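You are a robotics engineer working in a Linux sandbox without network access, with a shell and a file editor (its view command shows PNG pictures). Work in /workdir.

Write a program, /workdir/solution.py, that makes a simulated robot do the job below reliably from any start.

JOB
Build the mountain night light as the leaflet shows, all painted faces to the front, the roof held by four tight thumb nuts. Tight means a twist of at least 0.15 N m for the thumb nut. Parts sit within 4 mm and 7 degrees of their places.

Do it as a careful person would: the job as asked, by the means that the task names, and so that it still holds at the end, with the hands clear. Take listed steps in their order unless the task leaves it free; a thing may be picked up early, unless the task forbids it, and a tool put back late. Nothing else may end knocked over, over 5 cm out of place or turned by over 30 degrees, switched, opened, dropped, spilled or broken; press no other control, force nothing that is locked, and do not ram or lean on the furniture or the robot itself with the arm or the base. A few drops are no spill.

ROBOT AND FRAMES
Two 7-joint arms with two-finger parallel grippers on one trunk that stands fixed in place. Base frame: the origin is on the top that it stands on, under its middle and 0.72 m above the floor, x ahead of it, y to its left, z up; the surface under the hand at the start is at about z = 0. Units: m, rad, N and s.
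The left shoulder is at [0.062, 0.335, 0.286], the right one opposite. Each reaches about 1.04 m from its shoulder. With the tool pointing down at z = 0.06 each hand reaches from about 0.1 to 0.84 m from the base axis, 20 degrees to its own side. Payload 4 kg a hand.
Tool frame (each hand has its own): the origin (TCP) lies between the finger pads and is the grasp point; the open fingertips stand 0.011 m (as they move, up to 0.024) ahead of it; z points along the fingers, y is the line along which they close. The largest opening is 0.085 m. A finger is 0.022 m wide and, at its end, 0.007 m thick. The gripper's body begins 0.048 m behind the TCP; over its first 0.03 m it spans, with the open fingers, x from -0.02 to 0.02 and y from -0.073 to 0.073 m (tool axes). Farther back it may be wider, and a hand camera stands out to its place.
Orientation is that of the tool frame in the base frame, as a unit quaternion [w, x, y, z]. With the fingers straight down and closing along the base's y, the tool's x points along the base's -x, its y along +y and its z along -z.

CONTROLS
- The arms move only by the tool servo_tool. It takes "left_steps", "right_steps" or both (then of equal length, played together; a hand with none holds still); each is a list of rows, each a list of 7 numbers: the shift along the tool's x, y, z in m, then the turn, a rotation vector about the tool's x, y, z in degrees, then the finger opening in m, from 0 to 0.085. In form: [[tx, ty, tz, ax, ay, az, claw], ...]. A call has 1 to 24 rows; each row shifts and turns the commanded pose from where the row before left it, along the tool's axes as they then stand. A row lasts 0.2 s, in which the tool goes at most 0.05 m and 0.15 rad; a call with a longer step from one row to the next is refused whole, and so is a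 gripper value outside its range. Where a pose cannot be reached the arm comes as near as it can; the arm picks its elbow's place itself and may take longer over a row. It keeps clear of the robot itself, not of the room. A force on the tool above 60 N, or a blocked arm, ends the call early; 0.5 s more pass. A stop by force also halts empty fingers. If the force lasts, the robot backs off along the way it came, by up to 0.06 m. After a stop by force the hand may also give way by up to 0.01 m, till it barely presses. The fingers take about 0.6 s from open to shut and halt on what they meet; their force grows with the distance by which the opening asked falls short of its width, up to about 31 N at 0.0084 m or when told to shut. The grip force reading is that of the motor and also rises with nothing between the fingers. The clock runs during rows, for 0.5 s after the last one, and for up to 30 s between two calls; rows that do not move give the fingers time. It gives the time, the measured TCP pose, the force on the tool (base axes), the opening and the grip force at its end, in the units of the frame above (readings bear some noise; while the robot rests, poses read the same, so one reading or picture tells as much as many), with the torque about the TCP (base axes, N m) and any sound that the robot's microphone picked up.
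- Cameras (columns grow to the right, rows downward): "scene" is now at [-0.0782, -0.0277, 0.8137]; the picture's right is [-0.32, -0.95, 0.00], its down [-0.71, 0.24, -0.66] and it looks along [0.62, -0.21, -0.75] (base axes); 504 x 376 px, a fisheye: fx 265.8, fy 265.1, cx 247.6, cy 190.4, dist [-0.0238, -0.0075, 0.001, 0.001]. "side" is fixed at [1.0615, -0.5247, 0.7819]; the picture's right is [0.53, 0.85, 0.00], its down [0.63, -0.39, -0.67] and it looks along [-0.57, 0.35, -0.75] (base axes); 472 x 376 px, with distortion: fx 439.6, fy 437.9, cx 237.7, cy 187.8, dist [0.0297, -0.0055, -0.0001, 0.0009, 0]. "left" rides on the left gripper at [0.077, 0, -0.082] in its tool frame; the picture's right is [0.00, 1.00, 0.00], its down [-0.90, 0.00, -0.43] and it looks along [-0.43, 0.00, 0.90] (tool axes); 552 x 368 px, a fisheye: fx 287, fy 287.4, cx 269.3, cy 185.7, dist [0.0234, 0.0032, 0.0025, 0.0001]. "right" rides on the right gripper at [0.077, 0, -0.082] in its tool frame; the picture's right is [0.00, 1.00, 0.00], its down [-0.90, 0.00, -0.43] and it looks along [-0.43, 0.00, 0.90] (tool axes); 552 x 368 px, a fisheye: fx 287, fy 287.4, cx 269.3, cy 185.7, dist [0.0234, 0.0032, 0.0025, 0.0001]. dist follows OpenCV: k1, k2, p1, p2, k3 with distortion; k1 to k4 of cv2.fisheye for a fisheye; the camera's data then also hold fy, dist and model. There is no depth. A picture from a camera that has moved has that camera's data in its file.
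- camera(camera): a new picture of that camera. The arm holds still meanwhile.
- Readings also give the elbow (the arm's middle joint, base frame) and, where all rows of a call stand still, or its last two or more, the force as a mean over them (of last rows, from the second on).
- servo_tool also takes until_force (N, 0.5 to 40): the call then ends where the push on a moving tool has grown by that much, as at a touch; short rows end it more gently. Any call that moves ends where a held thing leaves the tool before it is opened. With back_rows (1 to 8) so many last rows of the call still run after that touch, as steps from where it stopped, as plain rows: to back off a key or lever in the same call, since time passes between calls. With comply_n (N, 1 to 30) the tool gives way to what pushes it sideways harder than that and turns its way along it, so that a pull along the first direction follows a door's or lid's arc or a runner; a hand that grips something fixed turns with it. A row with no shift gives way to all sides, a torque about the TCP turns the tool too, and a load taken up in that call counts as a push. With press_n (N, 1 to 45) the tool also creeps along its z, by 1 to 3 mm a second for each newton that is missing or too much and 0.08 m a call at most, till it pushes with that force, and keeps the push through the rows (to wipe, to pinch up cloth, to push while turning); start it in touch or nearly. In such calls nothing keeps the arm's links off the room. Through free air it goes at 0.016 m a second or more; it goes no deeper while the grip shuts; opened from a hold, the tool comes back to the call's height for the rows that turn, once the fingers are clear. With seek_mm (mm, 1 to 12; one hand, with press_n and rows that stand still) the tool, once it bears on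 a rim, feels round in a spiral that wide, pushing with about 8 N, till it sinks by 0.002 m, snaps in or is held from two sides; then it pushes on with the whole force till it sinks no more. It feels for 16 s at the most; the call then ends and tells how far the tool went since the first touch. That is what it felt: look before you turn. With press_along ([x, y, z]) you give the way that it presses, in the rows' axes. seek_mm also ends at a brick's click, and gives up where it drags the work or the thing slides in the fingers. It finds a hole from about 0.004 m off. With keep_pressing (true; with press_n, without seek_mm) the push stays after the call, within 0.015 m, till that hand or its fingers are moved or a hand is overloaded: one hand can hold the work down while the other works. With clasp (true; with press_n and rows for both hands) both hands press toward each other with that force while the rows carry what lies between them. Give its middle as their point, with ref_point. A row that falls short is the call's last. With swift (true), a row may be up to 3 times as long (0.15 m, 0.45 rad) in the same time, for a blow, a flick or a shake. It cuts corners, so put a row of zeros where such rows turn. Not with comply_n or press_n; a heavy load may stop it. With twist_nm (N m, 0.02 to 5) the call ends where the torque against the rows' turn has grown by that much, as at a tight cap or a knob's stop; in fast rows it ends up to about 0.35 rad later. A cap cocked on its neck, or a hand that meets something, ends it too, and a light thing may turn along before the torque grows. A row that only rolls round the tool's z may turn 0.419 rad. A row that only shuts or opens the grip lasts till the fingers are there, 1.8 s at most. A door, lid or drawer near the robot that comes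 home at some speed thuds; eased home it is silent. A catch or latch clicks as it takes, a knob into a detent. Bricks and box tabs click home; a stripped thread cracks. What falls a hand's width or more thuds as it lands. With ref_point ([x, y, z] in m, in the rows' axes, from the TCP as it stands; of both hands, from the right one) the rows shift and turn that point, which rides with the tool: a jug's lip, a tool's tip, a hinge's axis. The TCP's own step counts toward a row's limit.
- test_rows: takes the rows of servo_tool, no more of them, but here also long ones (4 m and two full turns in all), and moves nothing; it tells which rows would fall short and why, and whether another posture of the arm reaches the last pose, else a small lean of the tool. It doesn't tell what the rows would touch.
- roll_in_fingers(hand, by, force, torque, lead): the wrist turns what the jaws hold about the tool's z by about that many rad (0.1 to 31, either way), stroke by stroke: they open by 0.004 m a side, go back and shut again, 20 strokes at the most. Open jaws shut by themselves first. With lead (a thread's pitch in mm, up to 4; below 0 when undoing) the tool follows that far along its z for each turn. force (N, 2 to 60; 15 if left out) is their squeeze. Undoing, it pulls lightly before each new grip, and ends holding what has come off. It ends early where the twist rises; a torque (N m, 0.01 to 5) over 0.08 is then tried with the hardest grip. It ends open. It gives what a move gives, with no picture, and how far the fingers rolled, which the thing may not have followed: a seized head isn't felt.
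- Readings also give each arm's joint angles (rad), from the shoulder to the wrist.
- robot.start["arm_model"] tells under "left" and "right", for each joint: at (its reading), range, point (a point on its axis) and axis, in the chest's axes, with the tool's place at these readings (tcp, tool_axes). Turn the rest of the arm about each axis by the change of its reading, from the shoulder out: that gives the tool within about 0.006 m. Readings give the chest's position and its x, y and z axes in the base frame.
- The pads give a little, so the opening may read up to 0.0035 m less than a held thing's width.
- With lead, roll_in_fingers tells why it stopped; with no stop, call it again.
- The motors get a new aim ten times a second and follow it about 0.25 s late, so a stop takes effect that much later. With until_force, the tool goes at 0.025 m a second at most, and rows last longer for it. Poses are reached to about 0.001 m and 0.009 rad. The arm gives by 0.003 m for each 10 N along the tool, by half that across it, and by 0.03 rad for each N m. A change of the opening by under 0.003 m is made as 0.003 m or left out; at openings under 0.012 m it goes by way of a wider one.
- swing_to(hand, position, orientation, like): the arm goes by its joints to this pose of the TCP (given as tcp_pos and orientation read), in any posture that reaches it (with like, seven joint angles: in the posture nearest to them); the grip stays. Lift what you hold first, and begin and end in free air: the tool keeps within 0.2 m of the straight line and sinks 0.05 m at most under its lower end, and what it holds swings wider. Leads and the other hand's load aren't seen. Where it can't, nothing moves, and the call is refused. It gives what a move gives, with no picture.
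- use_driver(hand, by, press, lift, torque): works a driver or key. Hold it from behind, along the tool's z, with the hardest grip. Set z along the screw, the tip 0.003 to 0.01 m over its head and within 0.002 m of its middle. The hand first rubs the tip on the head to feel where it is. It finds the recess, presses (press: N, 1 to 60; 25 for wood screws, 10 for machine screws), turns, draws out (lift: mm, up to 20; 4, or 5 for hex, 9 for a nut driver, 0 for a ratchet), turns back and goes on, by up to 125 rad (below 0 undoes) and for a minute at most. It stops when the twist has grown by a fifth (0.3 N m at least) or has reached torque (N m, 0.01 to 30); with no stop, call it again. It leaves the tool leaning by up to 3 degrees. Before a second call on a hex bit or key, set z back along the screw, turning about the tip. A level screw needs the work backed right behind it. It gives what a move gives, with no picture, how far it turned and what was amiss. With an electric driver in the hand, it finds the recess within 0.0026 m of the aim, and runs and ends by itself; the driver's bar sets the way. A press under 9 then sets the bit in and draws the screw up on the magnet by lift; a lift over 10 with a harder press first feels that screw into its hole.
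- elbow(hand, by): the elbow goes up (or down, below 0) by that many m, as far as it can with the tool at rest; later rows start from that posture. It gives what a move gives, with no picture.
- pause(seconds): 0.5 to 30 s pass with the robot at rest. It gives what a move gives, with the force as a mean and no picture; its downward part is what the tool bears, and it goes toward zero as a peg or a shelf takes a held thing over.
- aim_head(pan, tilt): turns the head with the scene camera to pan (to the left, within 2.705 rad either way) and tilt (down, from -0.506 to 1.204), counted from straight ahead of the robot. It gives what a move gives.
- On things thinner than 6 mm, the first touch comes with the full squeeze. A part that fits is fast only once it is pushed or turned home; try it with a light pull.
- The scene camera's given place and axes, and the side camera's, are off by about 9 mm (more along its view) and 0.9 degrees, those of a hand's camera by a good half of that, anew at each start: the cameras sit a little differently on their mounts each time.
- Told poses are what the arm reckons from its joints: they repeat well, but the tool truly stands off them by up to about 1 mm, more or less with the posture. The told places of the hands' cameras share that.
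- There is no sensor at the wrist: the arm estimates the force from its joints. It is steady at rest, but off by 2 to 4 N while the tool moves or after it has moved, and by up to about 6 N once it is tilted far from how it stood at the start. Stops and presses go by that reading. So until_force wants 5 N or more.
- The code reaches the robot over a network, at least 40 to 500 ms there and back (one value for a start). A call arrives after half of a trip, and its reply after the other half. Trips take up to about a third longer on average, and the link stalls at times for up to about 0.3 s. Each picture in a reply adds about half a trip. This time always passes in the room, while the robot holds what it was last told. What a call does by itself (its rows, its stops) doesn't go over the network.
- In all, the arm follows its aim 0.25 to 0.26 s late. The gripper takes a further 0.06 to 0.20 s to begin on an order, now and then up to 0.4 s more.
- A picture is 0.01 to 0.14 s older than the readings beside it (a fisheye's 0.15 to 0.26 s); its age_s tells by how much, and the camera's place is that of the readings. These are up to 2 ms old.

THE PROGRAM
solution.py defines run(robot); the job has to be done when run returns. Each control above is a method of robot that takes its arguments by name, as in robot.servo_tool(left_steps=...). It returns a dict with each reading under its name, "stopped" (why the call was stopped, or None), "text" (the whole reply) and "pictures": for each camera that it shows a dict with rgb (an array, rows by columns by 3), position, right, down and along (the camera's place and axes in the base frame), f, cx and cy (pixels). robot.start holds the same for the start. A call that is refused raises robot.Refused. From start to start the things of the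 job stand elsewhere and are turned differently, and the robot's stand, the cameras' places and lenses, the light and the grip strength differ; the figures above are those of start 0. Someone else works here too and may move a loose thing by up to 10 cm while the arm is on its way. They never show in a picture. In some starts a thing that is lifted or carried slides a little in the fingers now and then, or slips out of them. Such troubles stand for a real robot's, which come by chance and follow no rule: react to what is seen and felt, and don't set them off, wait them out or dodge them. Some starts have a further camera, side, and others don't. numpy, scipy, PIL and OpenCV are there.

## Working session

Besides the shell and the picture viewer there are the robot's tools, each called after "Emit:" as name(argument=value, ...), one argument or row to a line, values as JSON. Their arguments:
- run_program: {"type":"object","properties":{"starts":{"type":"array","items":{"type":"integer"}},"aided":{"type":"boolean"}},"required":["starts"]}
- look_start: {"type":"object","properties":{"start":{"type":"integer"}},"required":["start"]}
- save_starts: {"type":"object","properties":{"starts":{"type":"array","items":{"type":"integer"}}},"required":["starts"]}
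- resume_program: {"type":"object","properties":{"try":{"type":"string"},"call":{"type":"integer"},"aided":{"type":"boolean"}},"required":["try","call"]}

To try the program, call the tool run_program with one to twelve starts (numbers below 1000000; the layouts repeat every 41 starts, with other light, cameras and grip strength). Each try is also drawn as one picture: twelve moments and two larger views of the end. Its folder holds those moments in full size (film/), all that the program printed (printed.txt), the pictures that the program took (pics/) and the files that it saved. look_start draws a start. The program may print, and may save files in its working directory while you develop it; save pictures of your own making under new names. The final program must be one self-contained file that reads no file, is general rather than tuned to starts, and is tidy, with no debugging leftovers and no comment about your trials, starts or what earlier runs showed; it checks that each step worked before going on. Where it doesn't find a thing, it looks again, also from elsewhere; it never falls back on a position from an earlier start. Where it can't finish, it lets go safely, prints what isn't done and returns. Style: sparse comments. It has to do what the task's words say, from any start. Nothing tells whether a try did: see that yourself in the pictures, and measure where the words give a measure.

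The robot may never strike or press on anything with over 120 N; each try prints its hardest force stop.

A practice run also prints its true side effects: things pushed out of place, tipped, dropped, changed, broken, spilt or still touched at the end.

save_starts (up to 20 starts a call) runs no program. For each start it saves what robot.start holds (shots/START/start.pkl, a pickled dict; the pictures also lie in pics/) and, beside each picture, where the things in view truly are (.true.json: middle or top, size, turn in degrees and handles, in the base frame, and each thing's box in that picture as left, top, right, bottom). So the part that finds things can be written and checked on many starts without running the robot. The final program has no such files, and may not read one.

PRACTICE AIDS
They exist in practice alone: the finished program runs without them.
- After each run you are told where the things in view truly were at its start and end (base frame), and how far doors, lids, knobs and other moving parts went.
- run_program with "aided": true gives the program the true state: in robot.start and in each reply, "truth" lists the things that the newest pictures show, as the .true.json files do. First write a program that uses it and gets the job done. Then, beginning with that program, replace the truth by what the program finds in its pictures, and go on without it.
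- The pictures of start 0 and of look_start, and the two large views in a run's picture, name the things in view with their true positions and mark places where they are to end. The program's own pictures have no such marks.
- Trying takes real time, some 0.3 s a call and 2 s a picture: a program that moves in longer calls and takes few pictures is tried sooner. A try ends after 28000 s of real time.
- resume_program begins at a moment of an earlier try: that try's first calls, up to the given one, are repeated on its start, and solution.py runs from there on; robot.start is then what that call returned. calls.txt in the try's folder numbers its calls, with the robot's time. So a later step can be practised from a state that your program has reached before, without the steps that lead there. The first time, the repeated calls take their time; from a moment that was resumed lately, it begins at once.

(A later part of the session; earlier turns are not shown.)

Emit:
run_program(
  starts=[19,7,39,2,14,27],
  aided=true,
)

```text
start 19: the program ran to its end; ended at 522 s after 253 calls; force stops 4, the hardest at 74 N; side effects: none; picture: runs/007_start19/film.png
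truly, at the start (base frame, m): night light base middle [0.449, -0.168, 0.079], turned 2.0 degrees; title plate middle [0.212, -0.295, 0.022], turned 2.0 degrees; tent figure middle [0.453, -0.295, 0.029], turned 2.0 degrees; pine figure middle [0.395, -0.297, 0.035], turned 2.0 degrees; cabin figure middle [0.513, -0.293, 0.03], turned 2.0 degrees; forest panel middle [0.211, -0.258, 0.037], turned 2.0 degrees; hill panel middle [0.21, -0.221, 0.042], turned 2.0 degrees; mountain panel middle [0.209, -0.184, 0.054], turned 2.0 degrees; sky panel middle [0.208, -0.147, 0.063], turned 2.0 degrees; side screen middle [0.207, -0.108, 0.063], turned 2.0 degrees; side screen middle [0.206, -0.069, 0.063], turned 2.0 degrees; light bar middle [0.445, -0.053, 0.021], turned 2.0 degrees; night light roof middle [0.667, -0.104, 0.034], turned 2.0 degrees; corner pillar middle [0.6, -0.22, 0.058], turned 2.0 degrees; corner pillar middle [0.648, -0.219, 0.058], turned 2.0 degrees; corner pillar middle [0.696, -0.217, 0.058], turned 2.0 degrees
truly, at the end (base frame, m): night light base middle [0.505, -0.158, 0.079], turned 25.0 degrees; title plate middle [0.215, -0.295, 0.022], turned 2.0 degrees; tent figure middle [0.492, -0.226, 0.036], turned -115.0 degrees; pine figure middle [0.408, -0.209, 0.035], turned 2.0 degrees; cabin figure middle [0.466, -0.269, 0.016], turned -78.0 degrees; forest panel middle [0.435, -0.158, 0.036], turned 18.0 degrees; hill panel middle [0.451, -0.157, 0.069], turned 1.0 degrees; mountain panel middle [0.444, -0.143, 0.082], turned 6.0 degrees; sky panel middle [0.21, -0.147, 0.063], turned 2.0 degrees; side screen middle [0.209, -0.108, 0.063], turned 2.0 degrees; side screen middle [0.207, -0.069, 0.063], turned 2.0 degrees; light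 bar middle [0.448, -0.125, 0.049], turned 2.0 degrees; night light roof middle [0.694, -0.086, 0.034], turned 12.0 degrees; corner pillar middle [0.603, -0.219, 0.058], turned 2.0 degrees; corner pillar middle [0.651, -0.218, 0.058], turned 2.0 degrees; corner pillar middle [0.698, -0.216, 0.058], turned 2.0 degrees
7 0.15 0.39 0.   0.   0.27]
[213 446s]   refit base [ 4.06  0.05  0.92 -1.28  0.    0.  ] 0.07 268 [0.3  0.09 0.26 0.   0.   0.16]
[215 449s]   before [ 0.23  0.61 15.79]
[216 451s]   entry True [-0.18  0.33 15.59] [-0.23  0.12  0.05] [1.5 1.7 1.1]
[217 468s]   seek None [-1.    2.85 12.19] [-4.3   0.42 -0.74]
[218 470s]   home True [ 0.09 -0.4  12.19] [-2.83  0.32 -0.46] [-1.1  2.  -2.2]
[222 475s]   refit base [-0.75  1.1  -0.53 -0.81  0.    0.  ] 0.08 305 [0.29 0.08 0.3  0.   0.   0.12]
[223 477s] == light bar
[223 477s]   search light bar 0.69 [  1.88 114.15   0.14  -0.31   0.     0.  ] 0.79 288
[223 477s]   search light bar 0.52 [-15.2  114.23   0.14  -0.11   0.     0.  ] 0.58 302
[223 477s]   search light bar 0.51 [ 18.72 114.05   0.14  -0.5    0.     0.  ] 0.6 288
[223 477s]   chose right [  4.62   0.    15.06   0.    -8.   180.  ] 0.0 rod gap 12.38
[226 482s]   refit light bar [ 1.4   0.82 -0.37 -0.09  0.    0.  ] 1.0 144 [0.07 0.04 0.38 0.   0.   0.08]
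[230 489s]   gripped [-0.16 -0.42 -0.79] [-0.26  0.42  0.76 -0.18  0.26 -0.21] 14.8 43.7 [1.8 0.  2. ]
[234 495s]   refit base [-1.29 -0.44 -0.02  0.41  0.    0.  ] 0.07 309 [0.15 0.18 0.43 0.   0.   0.23]
[237 500s]   refit base [-0.68  1.77 -0.31 -0.43  0.    0.  ] 0.05 169 [0.13 0.39 0.36 0.   0.   0.3 ]
[241 507s]   entry True [ 1.16  0.84 11.4 ] [-0.11  0.08  0.07] [0.7 3.9 0.2]
[249 516s]   refit base [-0.41 -0.33 -0.02  0.99  0.    0.  ] 0.05 196 [0.13 0.22 0.49 0.   0.   0.26]
[253 522s]   refit base [ 0.82 -0.41  0.2  -0.6   0.    0.  ] 0.06 286 [0.16 0.15 0.34 0.   0.   0.14]
Traceback (most recent call last):
  File "solution.py", line 875, in run
    dump_state(b,name); log('==',name); step()
                                        ~~~~^^
  File "solution.py", line 733, in set_bar
    self.locate(self.base, place(40, y), 260)
    ~~~~~~~~~~~^^^^^^^^^^^^^^^^^^^^^^^^^^^^^^
  File "solution.py", line 615, in locate
    raise Trouble(f"the {thing.name} is not where it was")
<run_path>.Trouble: the base is not where it was
Traceback (most recent call last):
  File "solution.py", line 875, in run
    dump_state(b,name); log('==',name); step()
                                        ~~~~^^
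  File "solution.py", line 733, in set_bar
    self.locate(self.base, place(40, y), 260)
    ~~~~~~~~~~~^^^^^^^^^^^^^^^^^^^^^^^^^^^^^^
  File "solution.py", line 615, in locate
    raise Trouble(f"the {thing.name} is not where it was")
<run_path>.Trouble: the base is not where it was

[253 522s] real 1495.37

start 7: the program ran to its end; ended at 585 s after 356 calls; force stops 0; side effects: none; picture: runs/007_start7/film.png
truly, at the start (base frame, m): night light base middle [0.492, 0.023, 0.079], turned 51.0 degrees; title plate middle [0.435, -0.239, 0.022], turned 51.0 degrees; tent figure middle [0.591, -0.057, 0.029], turned 51.0 degrees; pine figure middle [0.554, -0.102, 0.035], turned 51.0 degrees; cabin figure middle [0.629, -0.01, 0.03], turned 51.0 degrees; forest panel middle [0.406, -0.216, 0.037], turned 51.0 degrees; hill panel middle [0.377, -0.193, 0.042], turned 51.0 degrees; mountain panel middle [0.348, -0.169, 0.054], turned 51.0 degrees; sky panel middle [0.319, -0.146, 0.063], turned 51.0 degrees; side screen middle [0.289, -0.122, 0.063], turned 51.0 degrees; side screen middle [0.259, -0.097, 0.063], turned 51.0 degrees; light bar middle [0.403, 0.095, 0.021], turned 51.0 degrees; night light roof middle [0.586, 0.23, 0.034], turned 51.0 degrees; corner pillar middle [0.631, 0.104, 0.058], turned 51.0 degrees; corner pillar middle [0.661, 0.141, 0.058], turned 51.0 degrees; corner pillar middle [0.691, 0.178, 0.058], turned 51.0 degrees
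truly, at the end (base frame, m): night light base middle [0.492, 0.023, 0.079], turned 51.0 degrees; title plate middle [0.539, -0.015, 0.036], turned 51.0 degrees; tent figure middle [0.522, -0.002, 0.043], turned 51.0 degrees; pine figure middle [0.496, -0.034, 0.049], turned 51.0 degrees; cabin figure middle [0.548, 0.029, 0.044], turned 51.0 degrees; forest panel middle [0.506, 0.011, 0.051], turned 51.0 degrees; hill panel middle [0.491, 0.024, 0.056], turned 51.0 degrees; mountain panel middle [0.475, 0.036, 0.068], turned 51.0 degrees; sky panel middle [0.446, 0.06, 0.077], turned 51.0 degrees; side screen middle [0.443, -0.037, 0.077], turned -39.0 degrees; side screen middle [0.541, 0.084, 0.077], turned -39.0 degrees; light bar middle [0.461, 0.049, 0.035], turned 51.0 degrees; night light roof middle [0.586, 0.23, 0.034], turned 51.0 degrees; corner pillar middle [0.398, -0.001, 0.084], turned 53.0 degrees; corner pillar middle [0.496, 0.12, 0.084], turned 52.0 degrees; corner pillar middle [0.488, -0.075, 0.084], turned 79.0 degrees
  refit pillar [ 0.09 -0.13 -0.22  0.    0.    0.  ] 1.0 40 [0.06 0.06 0.49 0.   0.   0.  ]
[322 532s]   gripped [ 0.58 -0.2  -0.28] [ 0.58  0.2   0.28  0.12  0.1  -0.05] 16.0 27.6 [0.  0.4 1.4]
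[326 537s]   refit base [ 0.01  0.6  -0.06  0.28  0.    0.  ] 0.89 81 [0.19 0.14 0.44 0.   0.   0.08]
[328 540s]   before [  0.68   0.51 118.1 ]
[329 542s]   entry False [ -0.59  -0.13 110.8 ] [ 0.2  -0.05  0.1 ] [-1.2  0.4  0.7]
[330 547s]   down False [-0.58  0.01 22.  ] [-1.   0.3  0.8]
[334 551s] == pillar 3
[334 551s]   chose left [  0.    0.    6.3   0.    0.  180. ] 0.0 rod gap 97.37
[337 554s]   refit pillar [ 0.34  0.06 -0.14  0.    0.    0.  ] 1.0 40 [0.06 0.06 0.49 0.   0.   0.  ]
[341 561s]   gripped [-0.13 -0.   -0.26] [-0.13  0.    0.26 -0.03  0.21 -0.1 ] 16.0 28.0 [-0.7  0.5  1.5]
[345 567s]   refit base [ 0.04  0.02 -0.   -0.18  0.    0.  ] 0.91 54 [0.34 0.18 0.5  0.   0.   0.1 ]
[347 570s]   before [ -0.16   0.35 118.28]
[348 572s]   entry False [ -0.43   0.51 111.18] [ 0.02  0.1  -0.15] [-0.4 -0.1  0.5]
[349 576s]   down False [-0.05  0.05 23.28] [-0.9 -2.   1.9]
[353 581s] == pillar 4
[353 581s]   chose left [  0.    0.    6.3   0.    0.  180. ] 0.0 rod gap 97.37
[356 585s]   refit pillar [0. 0. 0. 0. 0. 0.] 0.0 40 [2.  2.  0.5 0.  0.  0. ]
Traceback (most recent call last):
  File "solution.py", line 875, in run
    dump_state(b,name); log('==',name); step()
                                        ~~~~^^
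  File "solution.py", line 808, in <lambda>
    yield f"pillar {i + 1}", lambda: self.set_pillar(rod)
                                     ~~~~~~~~~~~~~~~^^^^^
  File "solution.py", line 748, in set_pillar
    self.locate(pillar, place(), 190)
    ~~~~~~~~~~~^^^^^^^^^^^^^^^^^^^^^^
  File "solution.py", line 615, in locate
    raise Trouble(f"the {thing.name} is not where it was")
<run_path>.Trouble: the pillar is not where it was
Traceback (most recent call last):
  File "solution.py", line 875, in run
    dump_state(b,name); log('==',name); step()
                                        ~~~~^^
  File "solution.py", line 808, in <lambda>
    yield f"pillar {i + 1}", lambda: self.set_pillar(rod)
                                     ~~~~~~~~~~~~~~~^^^^^
  File "solution.py", line 748, in set_pillar
    self.locate(pillar, place(), 190)
    ~~~~~~~~~~~^^^^^^^^^^^^^^^^^^^^^^
  File "solution.py", line 615, in locate
    raise Trouble(f"the {thing.name} is not where it was")
<run_path>.Trouble: the pillar is not where it was

[356 585s] real 1380.25

start 39: the program ran to its end; ended at 186 s after 108 calls; force stops 0; side effects: light base is still touched; picture: runs/007_start39/film.png
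truly, at the start (base frame, m): night light base middle [0.536, -0.191, 0.079], turned -2.0 degrees; title plate middle [0.292, -0.302, 0.022], turned -2.0 degrees; tent figure middle [0.531, -0.318, 0.029], turned -2.0 degrees; pine figure middle [0.473, -0.316, 0.035], turned -2.0 degrees; cabin figure middle [0.591, -0.32, 0.03], turned -2.0 degrees; forest panel middle [0.293, -0.265, 0.037], turned -2.0 degrees; hill panel middle [0.294, -0.228, 0.042], turned -2.0 degrees; mountain panel middle [0.295, -0.191, 0.054], turned -2.0 degrees; sky panel middle [0.297, -0.154, 0.063], turned -2.0 degrees; side screen middle [0.298, -0.116, 0.063], turned -2.0 degrees; side screen middle [0.299, -0.077, 0.063], turned -2.0 degrees; light bar middle [0.54, -0.076, 0.021], turned -2.0 degrees; night light roof middle [0.757, -0.142, 0.034], turned -2.0 degrees; corner pillar middle [0.683, -0.253, 0.058], turned -2.0 degrees; corner pillar middle [0.731, -0.255, 0.058], turned -2.0 degrees; corner pillar middle [0.779, -0.256, 0.058], turned -2.0 degrees
truly, at the end (base frame, m): night light base middle [0.531, -0.196, 0.079], turned -3.0 degrees; title plate middle [0.527, -0.255, 0.036], turned -3.0 degrees; tent figure middle [0.529, -0.235, 0.043], turned -4.0 degrees; pine figure middle [0.487, -0.232, 0.049], turned -4.0 degrees; cabin figure middle [0.591, -0.32, 0.03], turned -2.0 degrees; forest panel middle [0.293, -0.265, 0.037], turned -2.0 degrees; hill panel middle [0.294, -0.228, 0.042], turned -2.0 degrees; mountain panel middle [0.295, -0.191, 0.054], turned -2.0 degrees; sky panel middle [0.297, -0.154, 0.063], turned -2.0 degrees; side screen middle [0.298, -0.116, 0.063], turned -2.0 degrees; side screen middle [0.299, -0.077, 0.063], turned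 -2.0 degrees; light bar middle [0.54, -0.076, 0.021], turned -2.0 degrees; night light roof middle [0.757, -0.142, 0.034], turned -2.0 degrees; corner pillar middle [0.683, -0.253, 0.058], turned -2.0 degrees; corner pillar middle [0.731, -0.255, 0.058], turned -2.0 degrees; corner pillar middle [0.779, -0.256, 0.058], turned -2.0 degrees
0 604 [0.04 0.02 0.05 0.   0.   0.02]
[72 136s]   before [ 0.33  0.38 13.15]
[73 138s]   entry False [-0.2  -0.56  7.25] [ 0.2   0.24 -0.22] [ 0.3 -0.2 -0.4]
[74 141s]   home True [ 0.17 -0.23  0.75] [ 0.2   0.24 -0.22] [-0.4 -0.5 -1. ]
[78 146s]   refit base [-0.06 -0.09  0.1  -0.    0.    0.  ] 1.0 591 [0.04 0.02 0.06 0.   0.   0.02]
[79 147s] == tent
[79 147s]   chose right [ -2.54   0.    38.17   0.    -6.   180.  ] 0.0 rod gap 8.22
[82 150s]   refit figure rack [ 0.39  0.01  0.12 -0.07  0.    0.  ] 1.0 184 [0.1  0.03 0.31 0.   0.   0.04]
[86 157s]   gripped [ 0.5   0.47 -0.26] [ 0.47 -0.47  0.31  0.   -0.04  0.02] 4.0 30.8 [ 0.  -1.4 -1.5]
[90 161s]   refit base [0.1  0.76 0.1  0.   0.   0.  ] 0.99 693 [0.04 0.03 0.13 0.   0.   0.03]
[93 165s]   refit base [-0.11 -0.52  0.17  0.02  0.    0.  ] 0.99 555 [0.02 0.03 0.07 0.   0.   0.03]
[95 168s]   before [ 1.04  0.48 14.41]
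[96 170s]   entry False [-0.29 -0.52  6.71] [-0.    0.34 -0.  ] [ 0.8 -1.8 -1.5]
[97 173s]   home True [ 0.09 -0.19  0.41] [-0.    0.34 -0.  ] [ 2. -1.  1.]
[101 177s]   refit base [ 0.17  0.22 -0.18 -0.01  0.    0.  ] 0.99 553 [0.02 0.03 0.07 0.   0.   0.03]
[102 179s] == cabin
[102 179s]   chose right [  0.    0.   40.3   0.    0.  180. ] 2.1 rod gap 4.3
[105 181s]   refit figure rack [-0.1  -0.05 -0.64  0.03  0.    0.  ] 1.0 184 [0.1  0.03 0.31 0.   0.   0.04]
Traceback (most recent call last):
  File "solution.py", line 875, in run
    dump_state(b,name); log('==',name); step()
                                        ~~~~^^
  File "solution.py", line 803, in <lambda>
    yield name, lambda: self.set_sheet(name)
                        ~~~~~~~~~~~~~~^^^^^^
  File "solution.py", line 694, in set_sheet
    hold = self.take(rack.pose * sheet.stall, hold, 14, sheet.height - z + 15)
  File "solution.py", line 638, in take
    raise Trouble("the fingers met something")
<run_path>.Trouble: the fingers met something
Traceback (most recent call last):
  File "solution.py", line 875, in run
    dump_state(b,name); log('==',name); step()
                                        ~~~~^^
  File "solution.py", line 803, in <lambda>
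    yield name, lambda: self.set_sheet(name)
                        ~~~~~~~~~~~~~~^^^^^^
  File "solution.py", line 694, in set_sheet
    hold = self.take(rack.pose * sheet.stall, hold, 14, sheet.height - z + 15)
  File "solution.py", line 638, in take
    raise Trouble("the fingers met something")
<run_path>.Trouble: the fingers met something

[108 186s] real 416.78

start 2: the program ran to its end; ended at 223 s after 159 calls; force stops 0; side effects: none; picture: runs/007_start2/film.png
truly, at the start (base frame, m): night light base middle [0.448, -0.028, 0.079], turned 41.0 degrees; title plate middle [0.344, -0.276, 0.022], turned 41.0 degrees; tent figure middle [0.531, -0.124, 0.029], turned 41.0 degrees; pine figure middle [0.487, -0.162, 0.035], turned 41.0 degrees; cabin figure middle [0.576, -0.085, 0.03], turned 41.0 degrees; forest panel middle [0.32, -0.248, 0.037], turned 41.0 degrees; hill panel middle [0.296, -0.22, 0.042], turned 41.0 degrees; mountain panel middle [0.272, -0.192, 0.054], turned 41.0 degrees; sky panel middle [0.248, -0.164, 0.063], turned 41.0 degrees; side screen middle [0.222, -0.134, 0.063], turned 41.0 degrees; side screen middle [0.197, -0.105, 0.063], turned 41.0 degrees; light bar middle [0.372, 0.059, 0.021], turned 41.0 degrees; night light roof middle [0.577, 0.159, 0.034], turned 41.0 degrees; corner pillar middle [0.598, 0.027, 0.058], turned 41.0 degrees; corner pillar middle [0.635, 0.058, 0.058], turned 41.0 degrees; corner pillar middle [0.671, 0.09, 0.058], turned 41.0 degrees
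truly, at the end (base frame, m): night light base middle [0.448, -0.028, 0.079], turned 41.0 degrees; title plate middle [0.487, -0.074, 0.036], turned 41.0 degrees; tent figure middle [0.473, -0.058, 0.043], turned 41.0 degrees; pine figure middle [0.441, -0.085, 0.049], turned 40.0 degrees; cabin figure middle [0.504, -0.031, 0.044], turned 41.0 degrees; forest panel middle [0.459, -0.042, 0.051], turned 41.0 degrees; hill panel middle [0.303, -0.196, 0.054], turned 39.0 degrees; mountain panel middle [0.272, -0.192, 0.054], turned 41.0 degrees; sky panel middle [0.248, -0.164, 0.063], turned 41.0 degrees; side screen middle [0.222, -0.134, 0.063], turned 41.0 degrees; side screen middle [0.197, -0.105, 0.063], turned 41.0 degrees; light bar middle [0.372, 0.059, 0.021], turned 41.0 degrees; night light roof middle [0.577, 0.159, 0.034], turned 41.0 degrees; corner pillar middle [0.598, 0.027, 0.058], turned 41.0 degrees; corner pillar middle [0.635, 0.058, 0.058], turned 41.0 degrees; corner pillar middle [0.671, 0.09, 0.058], turned 41.0 degrees
 -0.4  -0.02  0.    0.  ] 0.97 548 [0.04 0.03 0.14 0.   0.   0.03]
[141 199s]   refit base [-0.4  -0.39  0.37 -0.04  0.    0.  ] 0.98 479 [0.03 0.03 0.07 0.   0.   0.02]
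[143 201s]   before [ 0.09 -0.5  14.22]
[144 203s]   entry False [0.74 0.4  7.52] [0. 0. 0.] [ 0.2 -0.1 -0.4]
[145 206s]   home True [ 0.13 -0.    0.12] [0.   0.04 0.11] [-1.  -1.9 -1.5]
[149 210s]   refit base [ 0.07  0.29 -0.27  0.01  0.    0.  ] 0.98 517 [0.03 0.02 0.08 0.   0.   0.03]
[150 211s] == hill
[150 211s]   chose left [ 15.    0.   54.3   0.    0.  180. ] 0.0 rod gap 39.69
[153 214s]   refit panel rack [-0.23  0.03  0.05 -0.08  0.    0.  ] 1.0 148 [0.07 0.08 0.34 0.   0.   0.03]
[157 220s]   gripped [-0.08  0.07  0.05] [-0.08 -0.07 -0.05 -0.43  0.25  0.03] 4.0 17.2 [-0.5 -2.7  0.5]
Traceback (most recent call last):
  File "solution.py", line 875, in run
    dump_state(b,name); log('==',name); step()
                                        ~~~~^^
  File "solution.py", line 803, in <lambda>
    yield name, lambda: self.set_sheet(name)
                        ~~~~~~~~~~~~~~^^^^^^
  File "solution.py", line 698, in set_sheet
    self.set_down(self.enter(self.bring(slot, hold, TAB, TAB), TAB))
                             ~~~~~~~~~~^^^^^^^^^^^^^^^^^^^^^^
  File "solution.py", line 673, in bring
    arm.travel(self.base.pose * seat * hold, BASE_TOP + ROD_TOP + 15 + hang + hold.p[2] / MM)
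    ~~~~~~~~~~^^^^^^^^^^^^^^^^^^^^^^^^^^^^^^^^^^^^^^^^^^^^^^^^^^^^^^^^^^^^^^^^^^^^^^^^^^^^^^^
  File "solution.py", line 150, in travel
    raise Trouble("the arm was stopped on its way")
<run_path>.Trouble: the arm was stopped on its way
Traceback (most recent call last):
  File "solution.py", line 875, in run
    dump_state(b,name); log('==',name); step()
                                        ~~~~^^
  File "solution.py", line 803, in <lambda>
    yield name, lambda: self.set_sheet(name)
                        ~~~~~~~~~~~~~~^^^^^^
  File "solution.py", line 698, in set_sheet
    self.set_down(self.enter(self.bring(slot, hold, TAB, TAB), TAB))
                             ~~~~~~~~~~^^^^^^^^^^^^^^^^^^^^^^
  File "solution.py", line 673, in bring
    arm.travel(self.base.pose * seat * hold, BASE_TOP + ROD_TOP + 15 + hang + hold.p[2] / MM)
    ~~~~~~~~~~^^^^^^^^^^^^^^^^^^^^^^^^^^^^^^^^^^^^^^^^^^^^^^^^^^^^^^^^^^^^^^^^^^^^^^^^^^^^^^^
  File "solution.py", line 150, in travel
    raise Trouble("the arm was stopped on its way")
<run_path>.Trouble: the arm was stopped on its way

[159 223s] real 489.75

start 14: the program ran to its end; ended at 114 s after 75 calls; force stops 0; side effects: none; picture: runs/007_start14/film.png
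truly, at the start (base frame, m): night light base middle [0.477, -0.21, 0.079], turned -1.0 degrees; title plate middle [0.235, -0.326, 0.022], turned -1.0 degrees; tent figure middle [0.475, -0.337, 0.029], turned -1.0 degrees; pine figure middle [0.417, -0.336, 0.035], turned -1.0 degrees; cabin figure middle [0.535, -0.338, 0.03], turned -1.0 degrees; forest panel middle [0.236, -0.289, 0.037], turned -1.0 degrees; hill panel middle [0.236, -0.252, 0.042], turned -1.0 degrees; mountain panel middle [0.237, -0.215, 0.054], turned -1.0 degrees; sky panel middle [0.238, -0.178, 0.063], turned -1.0 degrees; side screen middle [0.239, -0.139, 0.063], turned -1.0 degrees; side screen middle [0.239, -0.1, 0.063], turned -1.0 degrees; light bar middle [0.479, -0.095, 0.021], turned -1.0 degrees; night light roof middle [0.698, -0.157, 0.034], turned -1.0 degrees; corner pillar middle [0.626, -0.27, 0.058], turned -1.0 degrees; corner pillar middle [0.674, -0.271, 0.058], turned -1.0 degrees; corner pillar middle [0.722, -0.272, 0.058], turned -1.0 degrees
truly, at the end (base frame, m): night light base middle [0.477, -0.21, 0.079], turned -1.0 degrees; title plate middle [0.476, -0.27, 0.036], turned -1.0 degrees; tent figure middle [0.475, -0.337, 0.029], turned -1.0 degrees; pine figure middle [0.417, -0.336, 0.035], turned -1.0 degrees; cabin figure middle [0.535, -0.338, 0.03], turned -1.0 degrees; forest panel middle [0.236, -0.289, 0.037], turned -1.0 degrees; hill panel middle [0.236, -0.252, 0.042], turned -1.0 degrees; mountain panel middle [0.237, -0.215, 0.054], turned -1.0 degrees; sky panel middle [0.238, -0.178, 0.063], turned -1.0 degrees; side screen middle [0.239, -0.139, 0.063], turned -1.0 degrees; side screen middle [0.239, -0.1, 0.063], turned -1.0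 degrees; light bar middle [0.479, -0.095, 0.021], turned -1.0 degrees; night light roof middle [0.698, -0.157, 0.034], turned -1.0 degrees; corner pillar middle [0.626, -0.27, 0.058], turned -1.0 degrees; corner pillar middle [0.674, -0.271, 0.058], turned -1.0 degrees; corner pillar middle [0.722, -0.272, 0.058], turned -1.0 degrees
0.11 [-1.99 -4.87  0.78  0.32  0.18  0.22] [ 477.27 -210.3    34.1    -1.19    0.      0.  ]
[55 88s]   refit panel rack [-0.97 -0.67 -0.02  0.47  0.    0.  ] 0.99 118 [0.09 0.07 0.34 0.   0.   0.04]
[59 94s]   gripped [-0.16 -0.16  0.24] [-0.09  0.16 -0.27  0.01  0.13  0.14] 3.8 36.9 [-0.3  0.5 -1.1]
[63 99s]   refit base [ 0.27  0.11 -0.31 -0.01  0.    0.  ] 0.98 648 [0.04 0.04 0.14 0.   0.   0.03]
[66 102s]   refit base [-0.45 -0.19 -0.12  0.01  0.    0.  ] 0.98 502 [0.03 0.04 0.07 0.   0.   0.03]
[68 104s]   before [ 0.11 -0.28 13.32]
[69 106s]   entry False [-0.59 -0.29  7.32] [ 0.46 -0.25  0.32] [-2.6  1.4 -0.6]
[70 109s]   home True [0.6  0.03 2.62] [ 0.32 -0.11  0.11] [-0.9  1.  -0.7]
[74 112s]   refit base [ 0.09 -0.08  0.07  0.01  0.    0.  ] 0.98 478 [0.03 0.04 0.07 0.   0.   0.03]
[75 114s] == pine
[75 114s]   search figure rack 0.64 [   1.52 -126.7   -13.74   -0.42    0.      0.  ] 0.59 296
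[75 114s]   search figure rack 0.48 [ -12.84 -126.63  -13.74   -0.54    0.      0.  ] 0.39 300
[75 114s]   search figure rack 0.47 [ -34.39 -126.51  -13.74   -0.33    0.      0.  ] 0.37 300
Traceback (most recent call last):
  File "solution.py", line 875, in run
    dump_state(b,name); log('==',name); step()
                                        ~~~~^^
  File "solution.py", line 803, in <lambda>
    yield name, lambda: self.set_sheet(name)
                        ~~~~~~~~~~~~~~^^^^^^
  File "solution.py", line 690, in set_sheet
    hold = self.choose(grips, [self.spot(rack) * sheet.stall], slot)
                               ~~~~~~~~~^^^^^^
  File "solution.py", line 610, in spot
    thing.pose = self.search(thing, self.survey, self.base.pose, 380)[0]
                 ~~~~~~~~~~~~~~~~~~~~~~~~~~~~~~~~~~~~~~~~~~~~~~~~~~~~^^^
IndexError: list index out of range
Traceback (most recent call last):
  File "solution.py", line 875, in run
    dump_state(b,name); log('==',name); step()
                                        ~~~~^^
  File "solution.py", line 803, in <lambda>
    yield name, lambda: self.set_sheet(name)
                        ~~~~~~~~~~~~~~^^^^^^
  File "solution.py", line 690, in set_sheet
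    hold = self.choose(grips, [self.spot(rack) * sheet.stall], slot)
                               ~~~~~~~~~^^^^^^
  File "solution.py", line 610, in spot
    thing.pose = self.search(thing, self.survey, self.base.pose, 380)[0]
                 ~~~~~~~~~~~~~~~~~~~~~~~~~~~~~~~~~~~~~~~~~~~~~~~~~~~~^^^
IndexError: list index out of range

[75 114s] real 216.03

start 27: the program ran to its end; ended at 560 s after 356 calls; force stops 0; side effects: none; picture: runs/007_start27/film.png
truly, at the start (base frame, m): night light base middle [0.489, 0.009, 0.079], turned 48.0 degrees; title plate middle [0.416, -0.249, 0.022], turned 48.0 degrees; tent figure middle [0.583, -0.076, 0.029], turned 48.0 degrees; pine figure middle [0.544, -0.119, 0.035], turned 48.0 degrees; cabin figure middle [0.623, -0.032, 0.03], turned 48.0 degrees; forest panel middle [0.389, -0.224, 0.037], turned 48.0 degrees; hill panel middle [0.361, -0.199, 0.042], turned 48.0 degrees; mountain panel middle [0.334, -0.174, 0.054], turned 48.0 degrees; sky panel middle [0.307, -0.149, 0.063], turned 48.0 degrees; side screen middle [0.278, -0.123, 0.063], turned 48.0 degrees; side screen middle [0.249, -0.096, 0.063], turned 48.0 degrees; light bar middle [0.404, 0.087, 0.021], turned 48.0 degrees; night light roof middle [0.595, 0.21, 0.034], turned 48.0 degrees; corner pillar middle [0.632, 0.082, 0.058], turned 48.0 degrees; corner pillar middle [0.665, 0.117, 0.058], turned 48.0 degrees; corner pillar middle [0.697, 0.153, 0.058], turned 48.0 degrees
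truly, at the end (base frame, m): night light base middle [0.485, 0.009, 0.079], turned 46.0 degrees; title plate middle [0.529, -0.033, 0.036], turned 46.0 degrees; tent figure middle [0.514, -0.018, 0.043], turned 46.0 degrees; pine figure middle [0.485, -0.049, 0.049], turned 46.0 degrees; cabin figure middle [0.542, 0.011, 0.044], turned 46.0 degrees; forest panel middle [0.498, -0.004, 0.051], turned 47.0 degrees; hill panel middle [0.484, 0.01, 0.056], turned 46.0 degrees; mountain panel middle [0.47, 0.019, 0.075], turned 47.0 degrees; sky panel middle [0.442, 0.049, 0.077], turned 46.0 degrees; side screen middle [0.431, -0.048, 0.077], turned -44.0 degrees; side screen middle [0.539, 0.065, 0.077], turned -44.0 degrees; light bar middle [0.456, 0.037, 0.035], turned 46.0 degrees; night light roof middle [0.595, 0.21, 0.034], turned 48.0 degrees; corner pillar middle [0.39, -0.008, 0.084], turned 49.0 degrees; corner pillar middle [0.498, 0.105, 0.084], turned 51.0 degrees; corner pillar middle [0.474, -0.088, 0.084], turned 50.0 degrees
efit pillar [ 0.36 -0.34 -0.24  0.    0.    0.  ] 1.0 40 [0.06 0.06 0.49 0.   0.   0.  ]
[322 508s]   gripped [-0.76  0.12 -0.66] [-0.76 -0.12  0.66  0.27 -0.27  0.24] 15.9 32.5 [ 1.  -0.1  3.3]
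[326 513s]   refit base [ 1.05  0.93 -0.12  0.22  0.    0.  ] 0.99 71 [0.19 0.15 0.45 0.   0.   0.09]
[328 516s]   before [ -0.02   0.03 118.9 ]
[329 518s]   entry False [ -0.09   0.24 110.4 ] [-0.14  0.17  0.04] [ 0.6 -0.5  3.1]
[330 522s]   down False [-0.16  0.17 21.5 ] [ 1.1 -0.6  1. ]
[334 526s] == pillar 3
[334 526s]   chose left [  0.    0.    6.3   0.    0.  180. ] 0.0 rod gap 97.37
[337 529s]   refit pillar [ 0.73 -0.01 -0.21  0.    0.    0.  ] 1.0 40 [0.07 0.06 0.49 0.   0.   0.  ]
[341 536s]   gripped [ 0.34  0.24 -0.19] [ 0.34 -0.24  0.19  0.13 -0.17  0.19] 15.9 32.6 [ 0.3 -0.1  0.5]
[345 542s]   refit base [ 0.8  -0.38 -0.01 -0.15  0.    0.  ] 0.96 54 [0.32 0.18 0.5  0.   0.   0.1 ]
[347 544s]   before [ -0.31  -0.45 118.05]
[348 547s]   entry False [ -0.37   0.19 111.15] [-0.19  0.02 -0.06] [1.6 0.  1.5]
[349 551s]   down False [-0.16  0.11 22.45] [1.3 0.9 1.9]
[353 555s] == pillar 4
[353 555s]   chose left [ -1.7    0.     6.24   0.    -4.   180.  ] 0.0 rod gap 97.11
[356 560s]   refit pillar [0. 0. 0. 0. 0. 0.] 0.0 40 [2.  2.  0.5 0.  0.  0. ]
Traceback (most recent call last):
  File "solution.py", line 875, in run
    dump_state(b,name); log('==',name); step()
                                        ~~~~^^
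  File "solution.py", line 808, in <lambda>
    yield f"pillar {i + 1}", lambda: self.set_pillar(rod)
                                     ~~~~~~~~~~~~~~~^^^^^
  File "solution.py", line 748, in set_pillar
    self.locate(pillar, place(), 190)
    ~~~~~~~~~~~^^^^^^^^^^^^^^^^^^^^^^
  File "solution.py", line 615, in locate
    raise Trouble(f"the {thing.name} is not where it was")
<run_path>.Trouble: the pillar is not where it was
Traceback (most recent call last):
  File "solution.py", line 875, in run
    dump_state(b,name); log('==',name); step()
                                        ~~~~^^
  File "solution.py", line 808, in <lambda>
    yield f"pillar {i + 1}", lambda: self.set_pillar(rod)
                                     ~~~~~~~~~~~~~~~^^^^^
  File "solution.py", line 748, in set_pillar
    self.locate(pillar, place(), 190)
    ~~~~~~~~~~~^^^^^^^^^^^^^^^^^^^^^^
  File "solution.py", line 615, in locate
    raise Trouble(f"the {thing.name} is not where it was")
<run_path>.Trouble: the pillar is not where it was

[356 560s] real 1416.22
```

```bash
cd /workdir; cut -c1-150 runs/007_start19/printed.txt | head -50; echo; tail -5 runs/007_start39/trace.txt | cut -c1-330; echo; tail -3 runs/007_start2/trace.txt | cut -c1-500
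```

```text
[0 0s] == prepare
[23 48s] calibrated right 5 0.11 [-0.88  1.72  6.74  0.43  0.67 -0.03] [ 448.78 -168.58   34.1     1.43    0.      0.  ]
[32 64s] == title plate
[32 64s]   search panel rack 0.55 [-239.38   -7.84  -14.1    -0.02    0.      0.  ] 0.97 282
[32 64s]   search panel rack 0.49 [-239.33   16.    -14.1    -0.      0.      0.  ] 0.68 271
[32 64s]   search panel rack 0.4 [-239.32  -36.01  -14.1    -0.01    0.      0.  ] 0.57 249
[32 64s]   chose left [ 12.12   0.    29.08   0.   -14.   180.  ] 3.0 rod gap 8.14
[52 107s] calibrated left 5 0.1 [ 1.37 -0.53  2.23 -0.07 -0.22  0.15] [ 448.16 -168.31   34.32    1.68    0.      0.  ]
[55 112s]   refit panel rack [-1.49  0.01  0.17  0.34  0.    0.  ] 0.99 118 [0.08 0.07 0.33 0.   0.   0.04]
[59 119s]   gripped [ 0.71 -0.6  16.45] [  4.67   0.6  -15.79   0.15  -0.1   -0.  ] 0.0 35.3 [ 0.5 -1.9 -1.5]
[63 123s]   refit base [-0.2   0.02 -0.46  0.16  0.    0.  ] 0.97 117 [0.17 0.25 0.35 0.   0.   0.08]
[66 129s]   refit base [-1.41  0.53 -0.15  0.54  0.    0.  ] 0.03 611 [0.27 0.32 0.43 0.   0.   0.19]
[68 133s]   before [-11.96 -10.16  33.01]
[69 136s]   entry True [-11.14  -9.59  30.41] [-0.05  0.8  -0.35] [-1.  -0.6 -1. ]
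[70 142s]   seek stopped in row 5 (left hand): it sank and bears again, or is held from two sides; the commanded pose is now the measured one [-12.36 
[71 146s]   home False [-0.52 -0.58 -4.59] [-0.01  0.24 -0.11] [-1.  -3.5 -2.5]
[75 151s]   refit base [ 0.11  0.17  0.45 -2.78  0.    0.  ] 0.02 611 [0.18 0.32 0.4  0.   0.   0.24]
[76 153s] == pine
[76 153s]   search figure rack 0.71 [   2.14 -127.46  -13.86   -0.25    0.      0.  ] 0.99 292
[76 153s]   search figure rack 0.55 [ -15.85 -127.4   -13.86   -0.27    0.      0.  ] 0.74 292
[76 153s]   search figure rack 0.54 [  33.   -127.66  -13.86   -0.49    0.      0.  ] 0.68 284
[76 153s]   chose left [  0.    0.   44.3   0.    0.  180. ] 0.0 rod gap 8.34
[80 159s]   refit figure rack [1.49 1.74 0.58 0.15 0.   0.  ] 1.0 137 [0.11 0.04 0.36 0.   0.   0.05]
[84 167s]   gripped [ 0.12 -0.13  0.72] [ 0.12  0.13 -0.72 -0.09  0.    0.11] 4.0 39.9 [-1.3 -1.8 -3.7]
[88 172s]   refit base [ 3.48  0.58  0.15 -3.11  0.    0.  ] 0.04 735 [0.18 0.17 0.46 0.   0.   0.2 ]
[91 176s]   refit base [-0.24  0.09  0.39 -0.86  0.    0.  ] 0.03 603 [0.24 0.12 0.37 0.   0.   0.18]
[93 179s]   before [ 0.34  0.02 14.22]
[94 181s]   entry False [-0.37 -0.46  6.82] [0.01 0.   0.11] [ 1.2 -0.2 -1.5]
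[95 184s]   home False [-0.46 -0.15 -3.98] [0.01 0.   0.11] [ 0.3  0.6 -1.2]
[99 189s]   refit base [-1.01  0.08  0.04 -0.39  0.    0.  ] 0.02 586 [0.24 0.12 0.39 0.   0.   0.21]
[100 192s] == tent
[100 192s]   chose right [ -2.54   0.    38.17   0.    -6.   180.  ] 3.0 rod gap 8.22
[106 207s]   refit figure rack [ 1.22 -0.61 -0.5  -0.27  0.    0.  ] 1.0 184 [0.09 0.03 0.29 0.   0.   0.04]
[110 214s]   gripped [0.66 0.21 0.45] [ 0.71 -0.21 -0.38 -0.12  0.08  0.27] 4.0 39.6 [0.1 2.8 0. ]
[114 220s]   refit base [-0.21 -0.21  0.21 -2.01  0.    0.  ] 0.03 702 [0.18 0.17 0.45 0.   0.   0.25]
[117 224s]   refit base [-0.91 -0.54 -0.04 -1.25  0.    0.  ] 0.03 648 [0.25 0.15 0.44 0.   0.   0.26]
[119 229s]   before [ 1.39 -5.31 95.12]
[120 231s]   entry True [ 1.39 -5.41 95.12] [-0.21  1.57 -1.61] [-0.8  3.8  1.5]
[121 248s]   seek None [ 4.44 -7.01 95.42] [ 0.47  1.58 -1.75]
[122 250s]   home True [-0.29  0.41 95.72] [-0.1   1.57 -1.61] [-0.6  3.1 -1.2]
[126 255s]   refit base [ 0.18 -0.18  0.2   1.4   0.    0.  ] 0.04 660 [0.21 0.16 0.41 0.   0.   0.13]
[127 257s] == cabin
[127 257s]   chose right [  0.    0.   40.3   0.    0.  180. ] 2.1 rod gap 4.3
[130 260s]   refit figure rack [ 0.03 -0.21 -0.61 -0.04  0.    0.  ] 1.0 184 [0.09 0.03 0.3  0.   0.   0.04]
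[134 268s]   gripped [0.11 0.37 0.13] [ 0.11 -0.37 -0.13 -0.06  0.23 -0.  ] 4.0 39.9 [ 0.6  3.6 -0.3]
[138 274s]   refit base [-1.28 -0.21  0.06  0.9   0.    0.  ] 0.03 660 [0.23 0.19 0.44 0.   0.   0.24]
[141 279s]   refit base [-0.27  0.21 -0.13  1.42  0.    0.  ] 0.05 374 [0.22 0.3  0.42 0.   0.   0.17]
[143 282s]   before [-0.2   0.19 14.61]
[144 284s]   entry True [ 0.    0.19 14.51] [ 0.36  0.23 -0.24] [ 1.8  0.3 -2. ]
[145 302s]   seek None [-3.59  0.6  13.91] [ 1.39  0.46 -0.24]

105 181.2 camera {'camera': 'right'} None None None None None None None 
    truth [('night light base', [0.531, -0.196, 0.079], -4.0, 0), ('title plate', [0.527, -0.255, 0.036], -3.0, 0), ('tent figure', [0.529, -0.235, 0.043], -4.0, 0), ('pine figure', [0.487, -0.232, 0.049], -4.0, 0), ('cabin figure', [0.591, -0.32, 0.03], -2.0, 0), ('forest panel', [0.293, -0.265, 0.037], -2.0, 0), ('hill panel',
106 183.2 servo_tool {'right_steps': 4} [0.5934, -0.3212, 0.0906] [-0.1, -0.5, 2.1] [0.0, -0.1, 0.01] 0.0149 0.1 [0.082, 0.749, 0.11, 1.489, -0.086, 0.909, 0.005] None ["right joints allow a turn about the tool's z of: [3.665, -3.84]"]
107 184.1 servo_tool {'right_steps': 1} [0.593, -0.3208, 0.0909] [-0.2, 0.1, 1.7] [-0.06, -0.08, 0.02] 0.0149 0.0 [0.082, 0.747, 0.108, 1.492, -0.087, 0.909, 0.005] None ["right joints allow a turn about the tool's z of: [3.665, -3.84]"]
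108 185.6 servo_tool {'right_steps': 7, 'until_force': 8} [0.593, -0.3218, 0.0869] [0.2, -1.9, -1.4] [0.41, 0.01, 0.07] 0.0149 0.1 [0.066, 0.749, 0.099, 1.503, -0.096, 0.89, 0.017] stopped in row 4 (right hand): the force on the tool changed by as much as was asked; the commanded pose now lies on the row's line, as far along as 

157 220.1 servo_tool {'left_steps': 3} [0.3077, -0.2098, 0.0743] [-0.5, -2.7, 0.5] [0.55, 0.1, 0.04] 0.004 17.2 [0.86, 0.979, -0.597, 1.222, 0.553, 1.101, -2.217] None ["left joints allow a turn about the tool's z of: [5.585, -1.745]"]
158 221.2 servo_tool {'left_steps': 3} [0.308, -0.2097, 0.0969] [-2.2, -1.0, -2.7] [0.23, -0.25, 0.04] 0.004 16.8 [0.86, 0.949, -0.602, 1.199, 0.534, 1.147, -2.201] None ["left joints allow a turn about the tool's z of: [5.585, -1.745]"]
159 223.4 servo_tool {'left_steps': 11} [0.3983, -0.0925, 0.2316] [-0.5, -1.5, 0.0] [0.35, -0.08, 0.01] 0.0 16.7 [0.541, 0.703, -0.689, 1.241, 0.436, 1.34, -1.916] stopped in row 9 (left hand): the held thing left the tool; the commanded pose is now the measured one ["left joints allow a turn about the tool's z of: [5.411, -2.094]", 'heard: thud', 'stopped in row 9 (left hand): the held thing left the tool; the commanded pose is now the measured one']
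```

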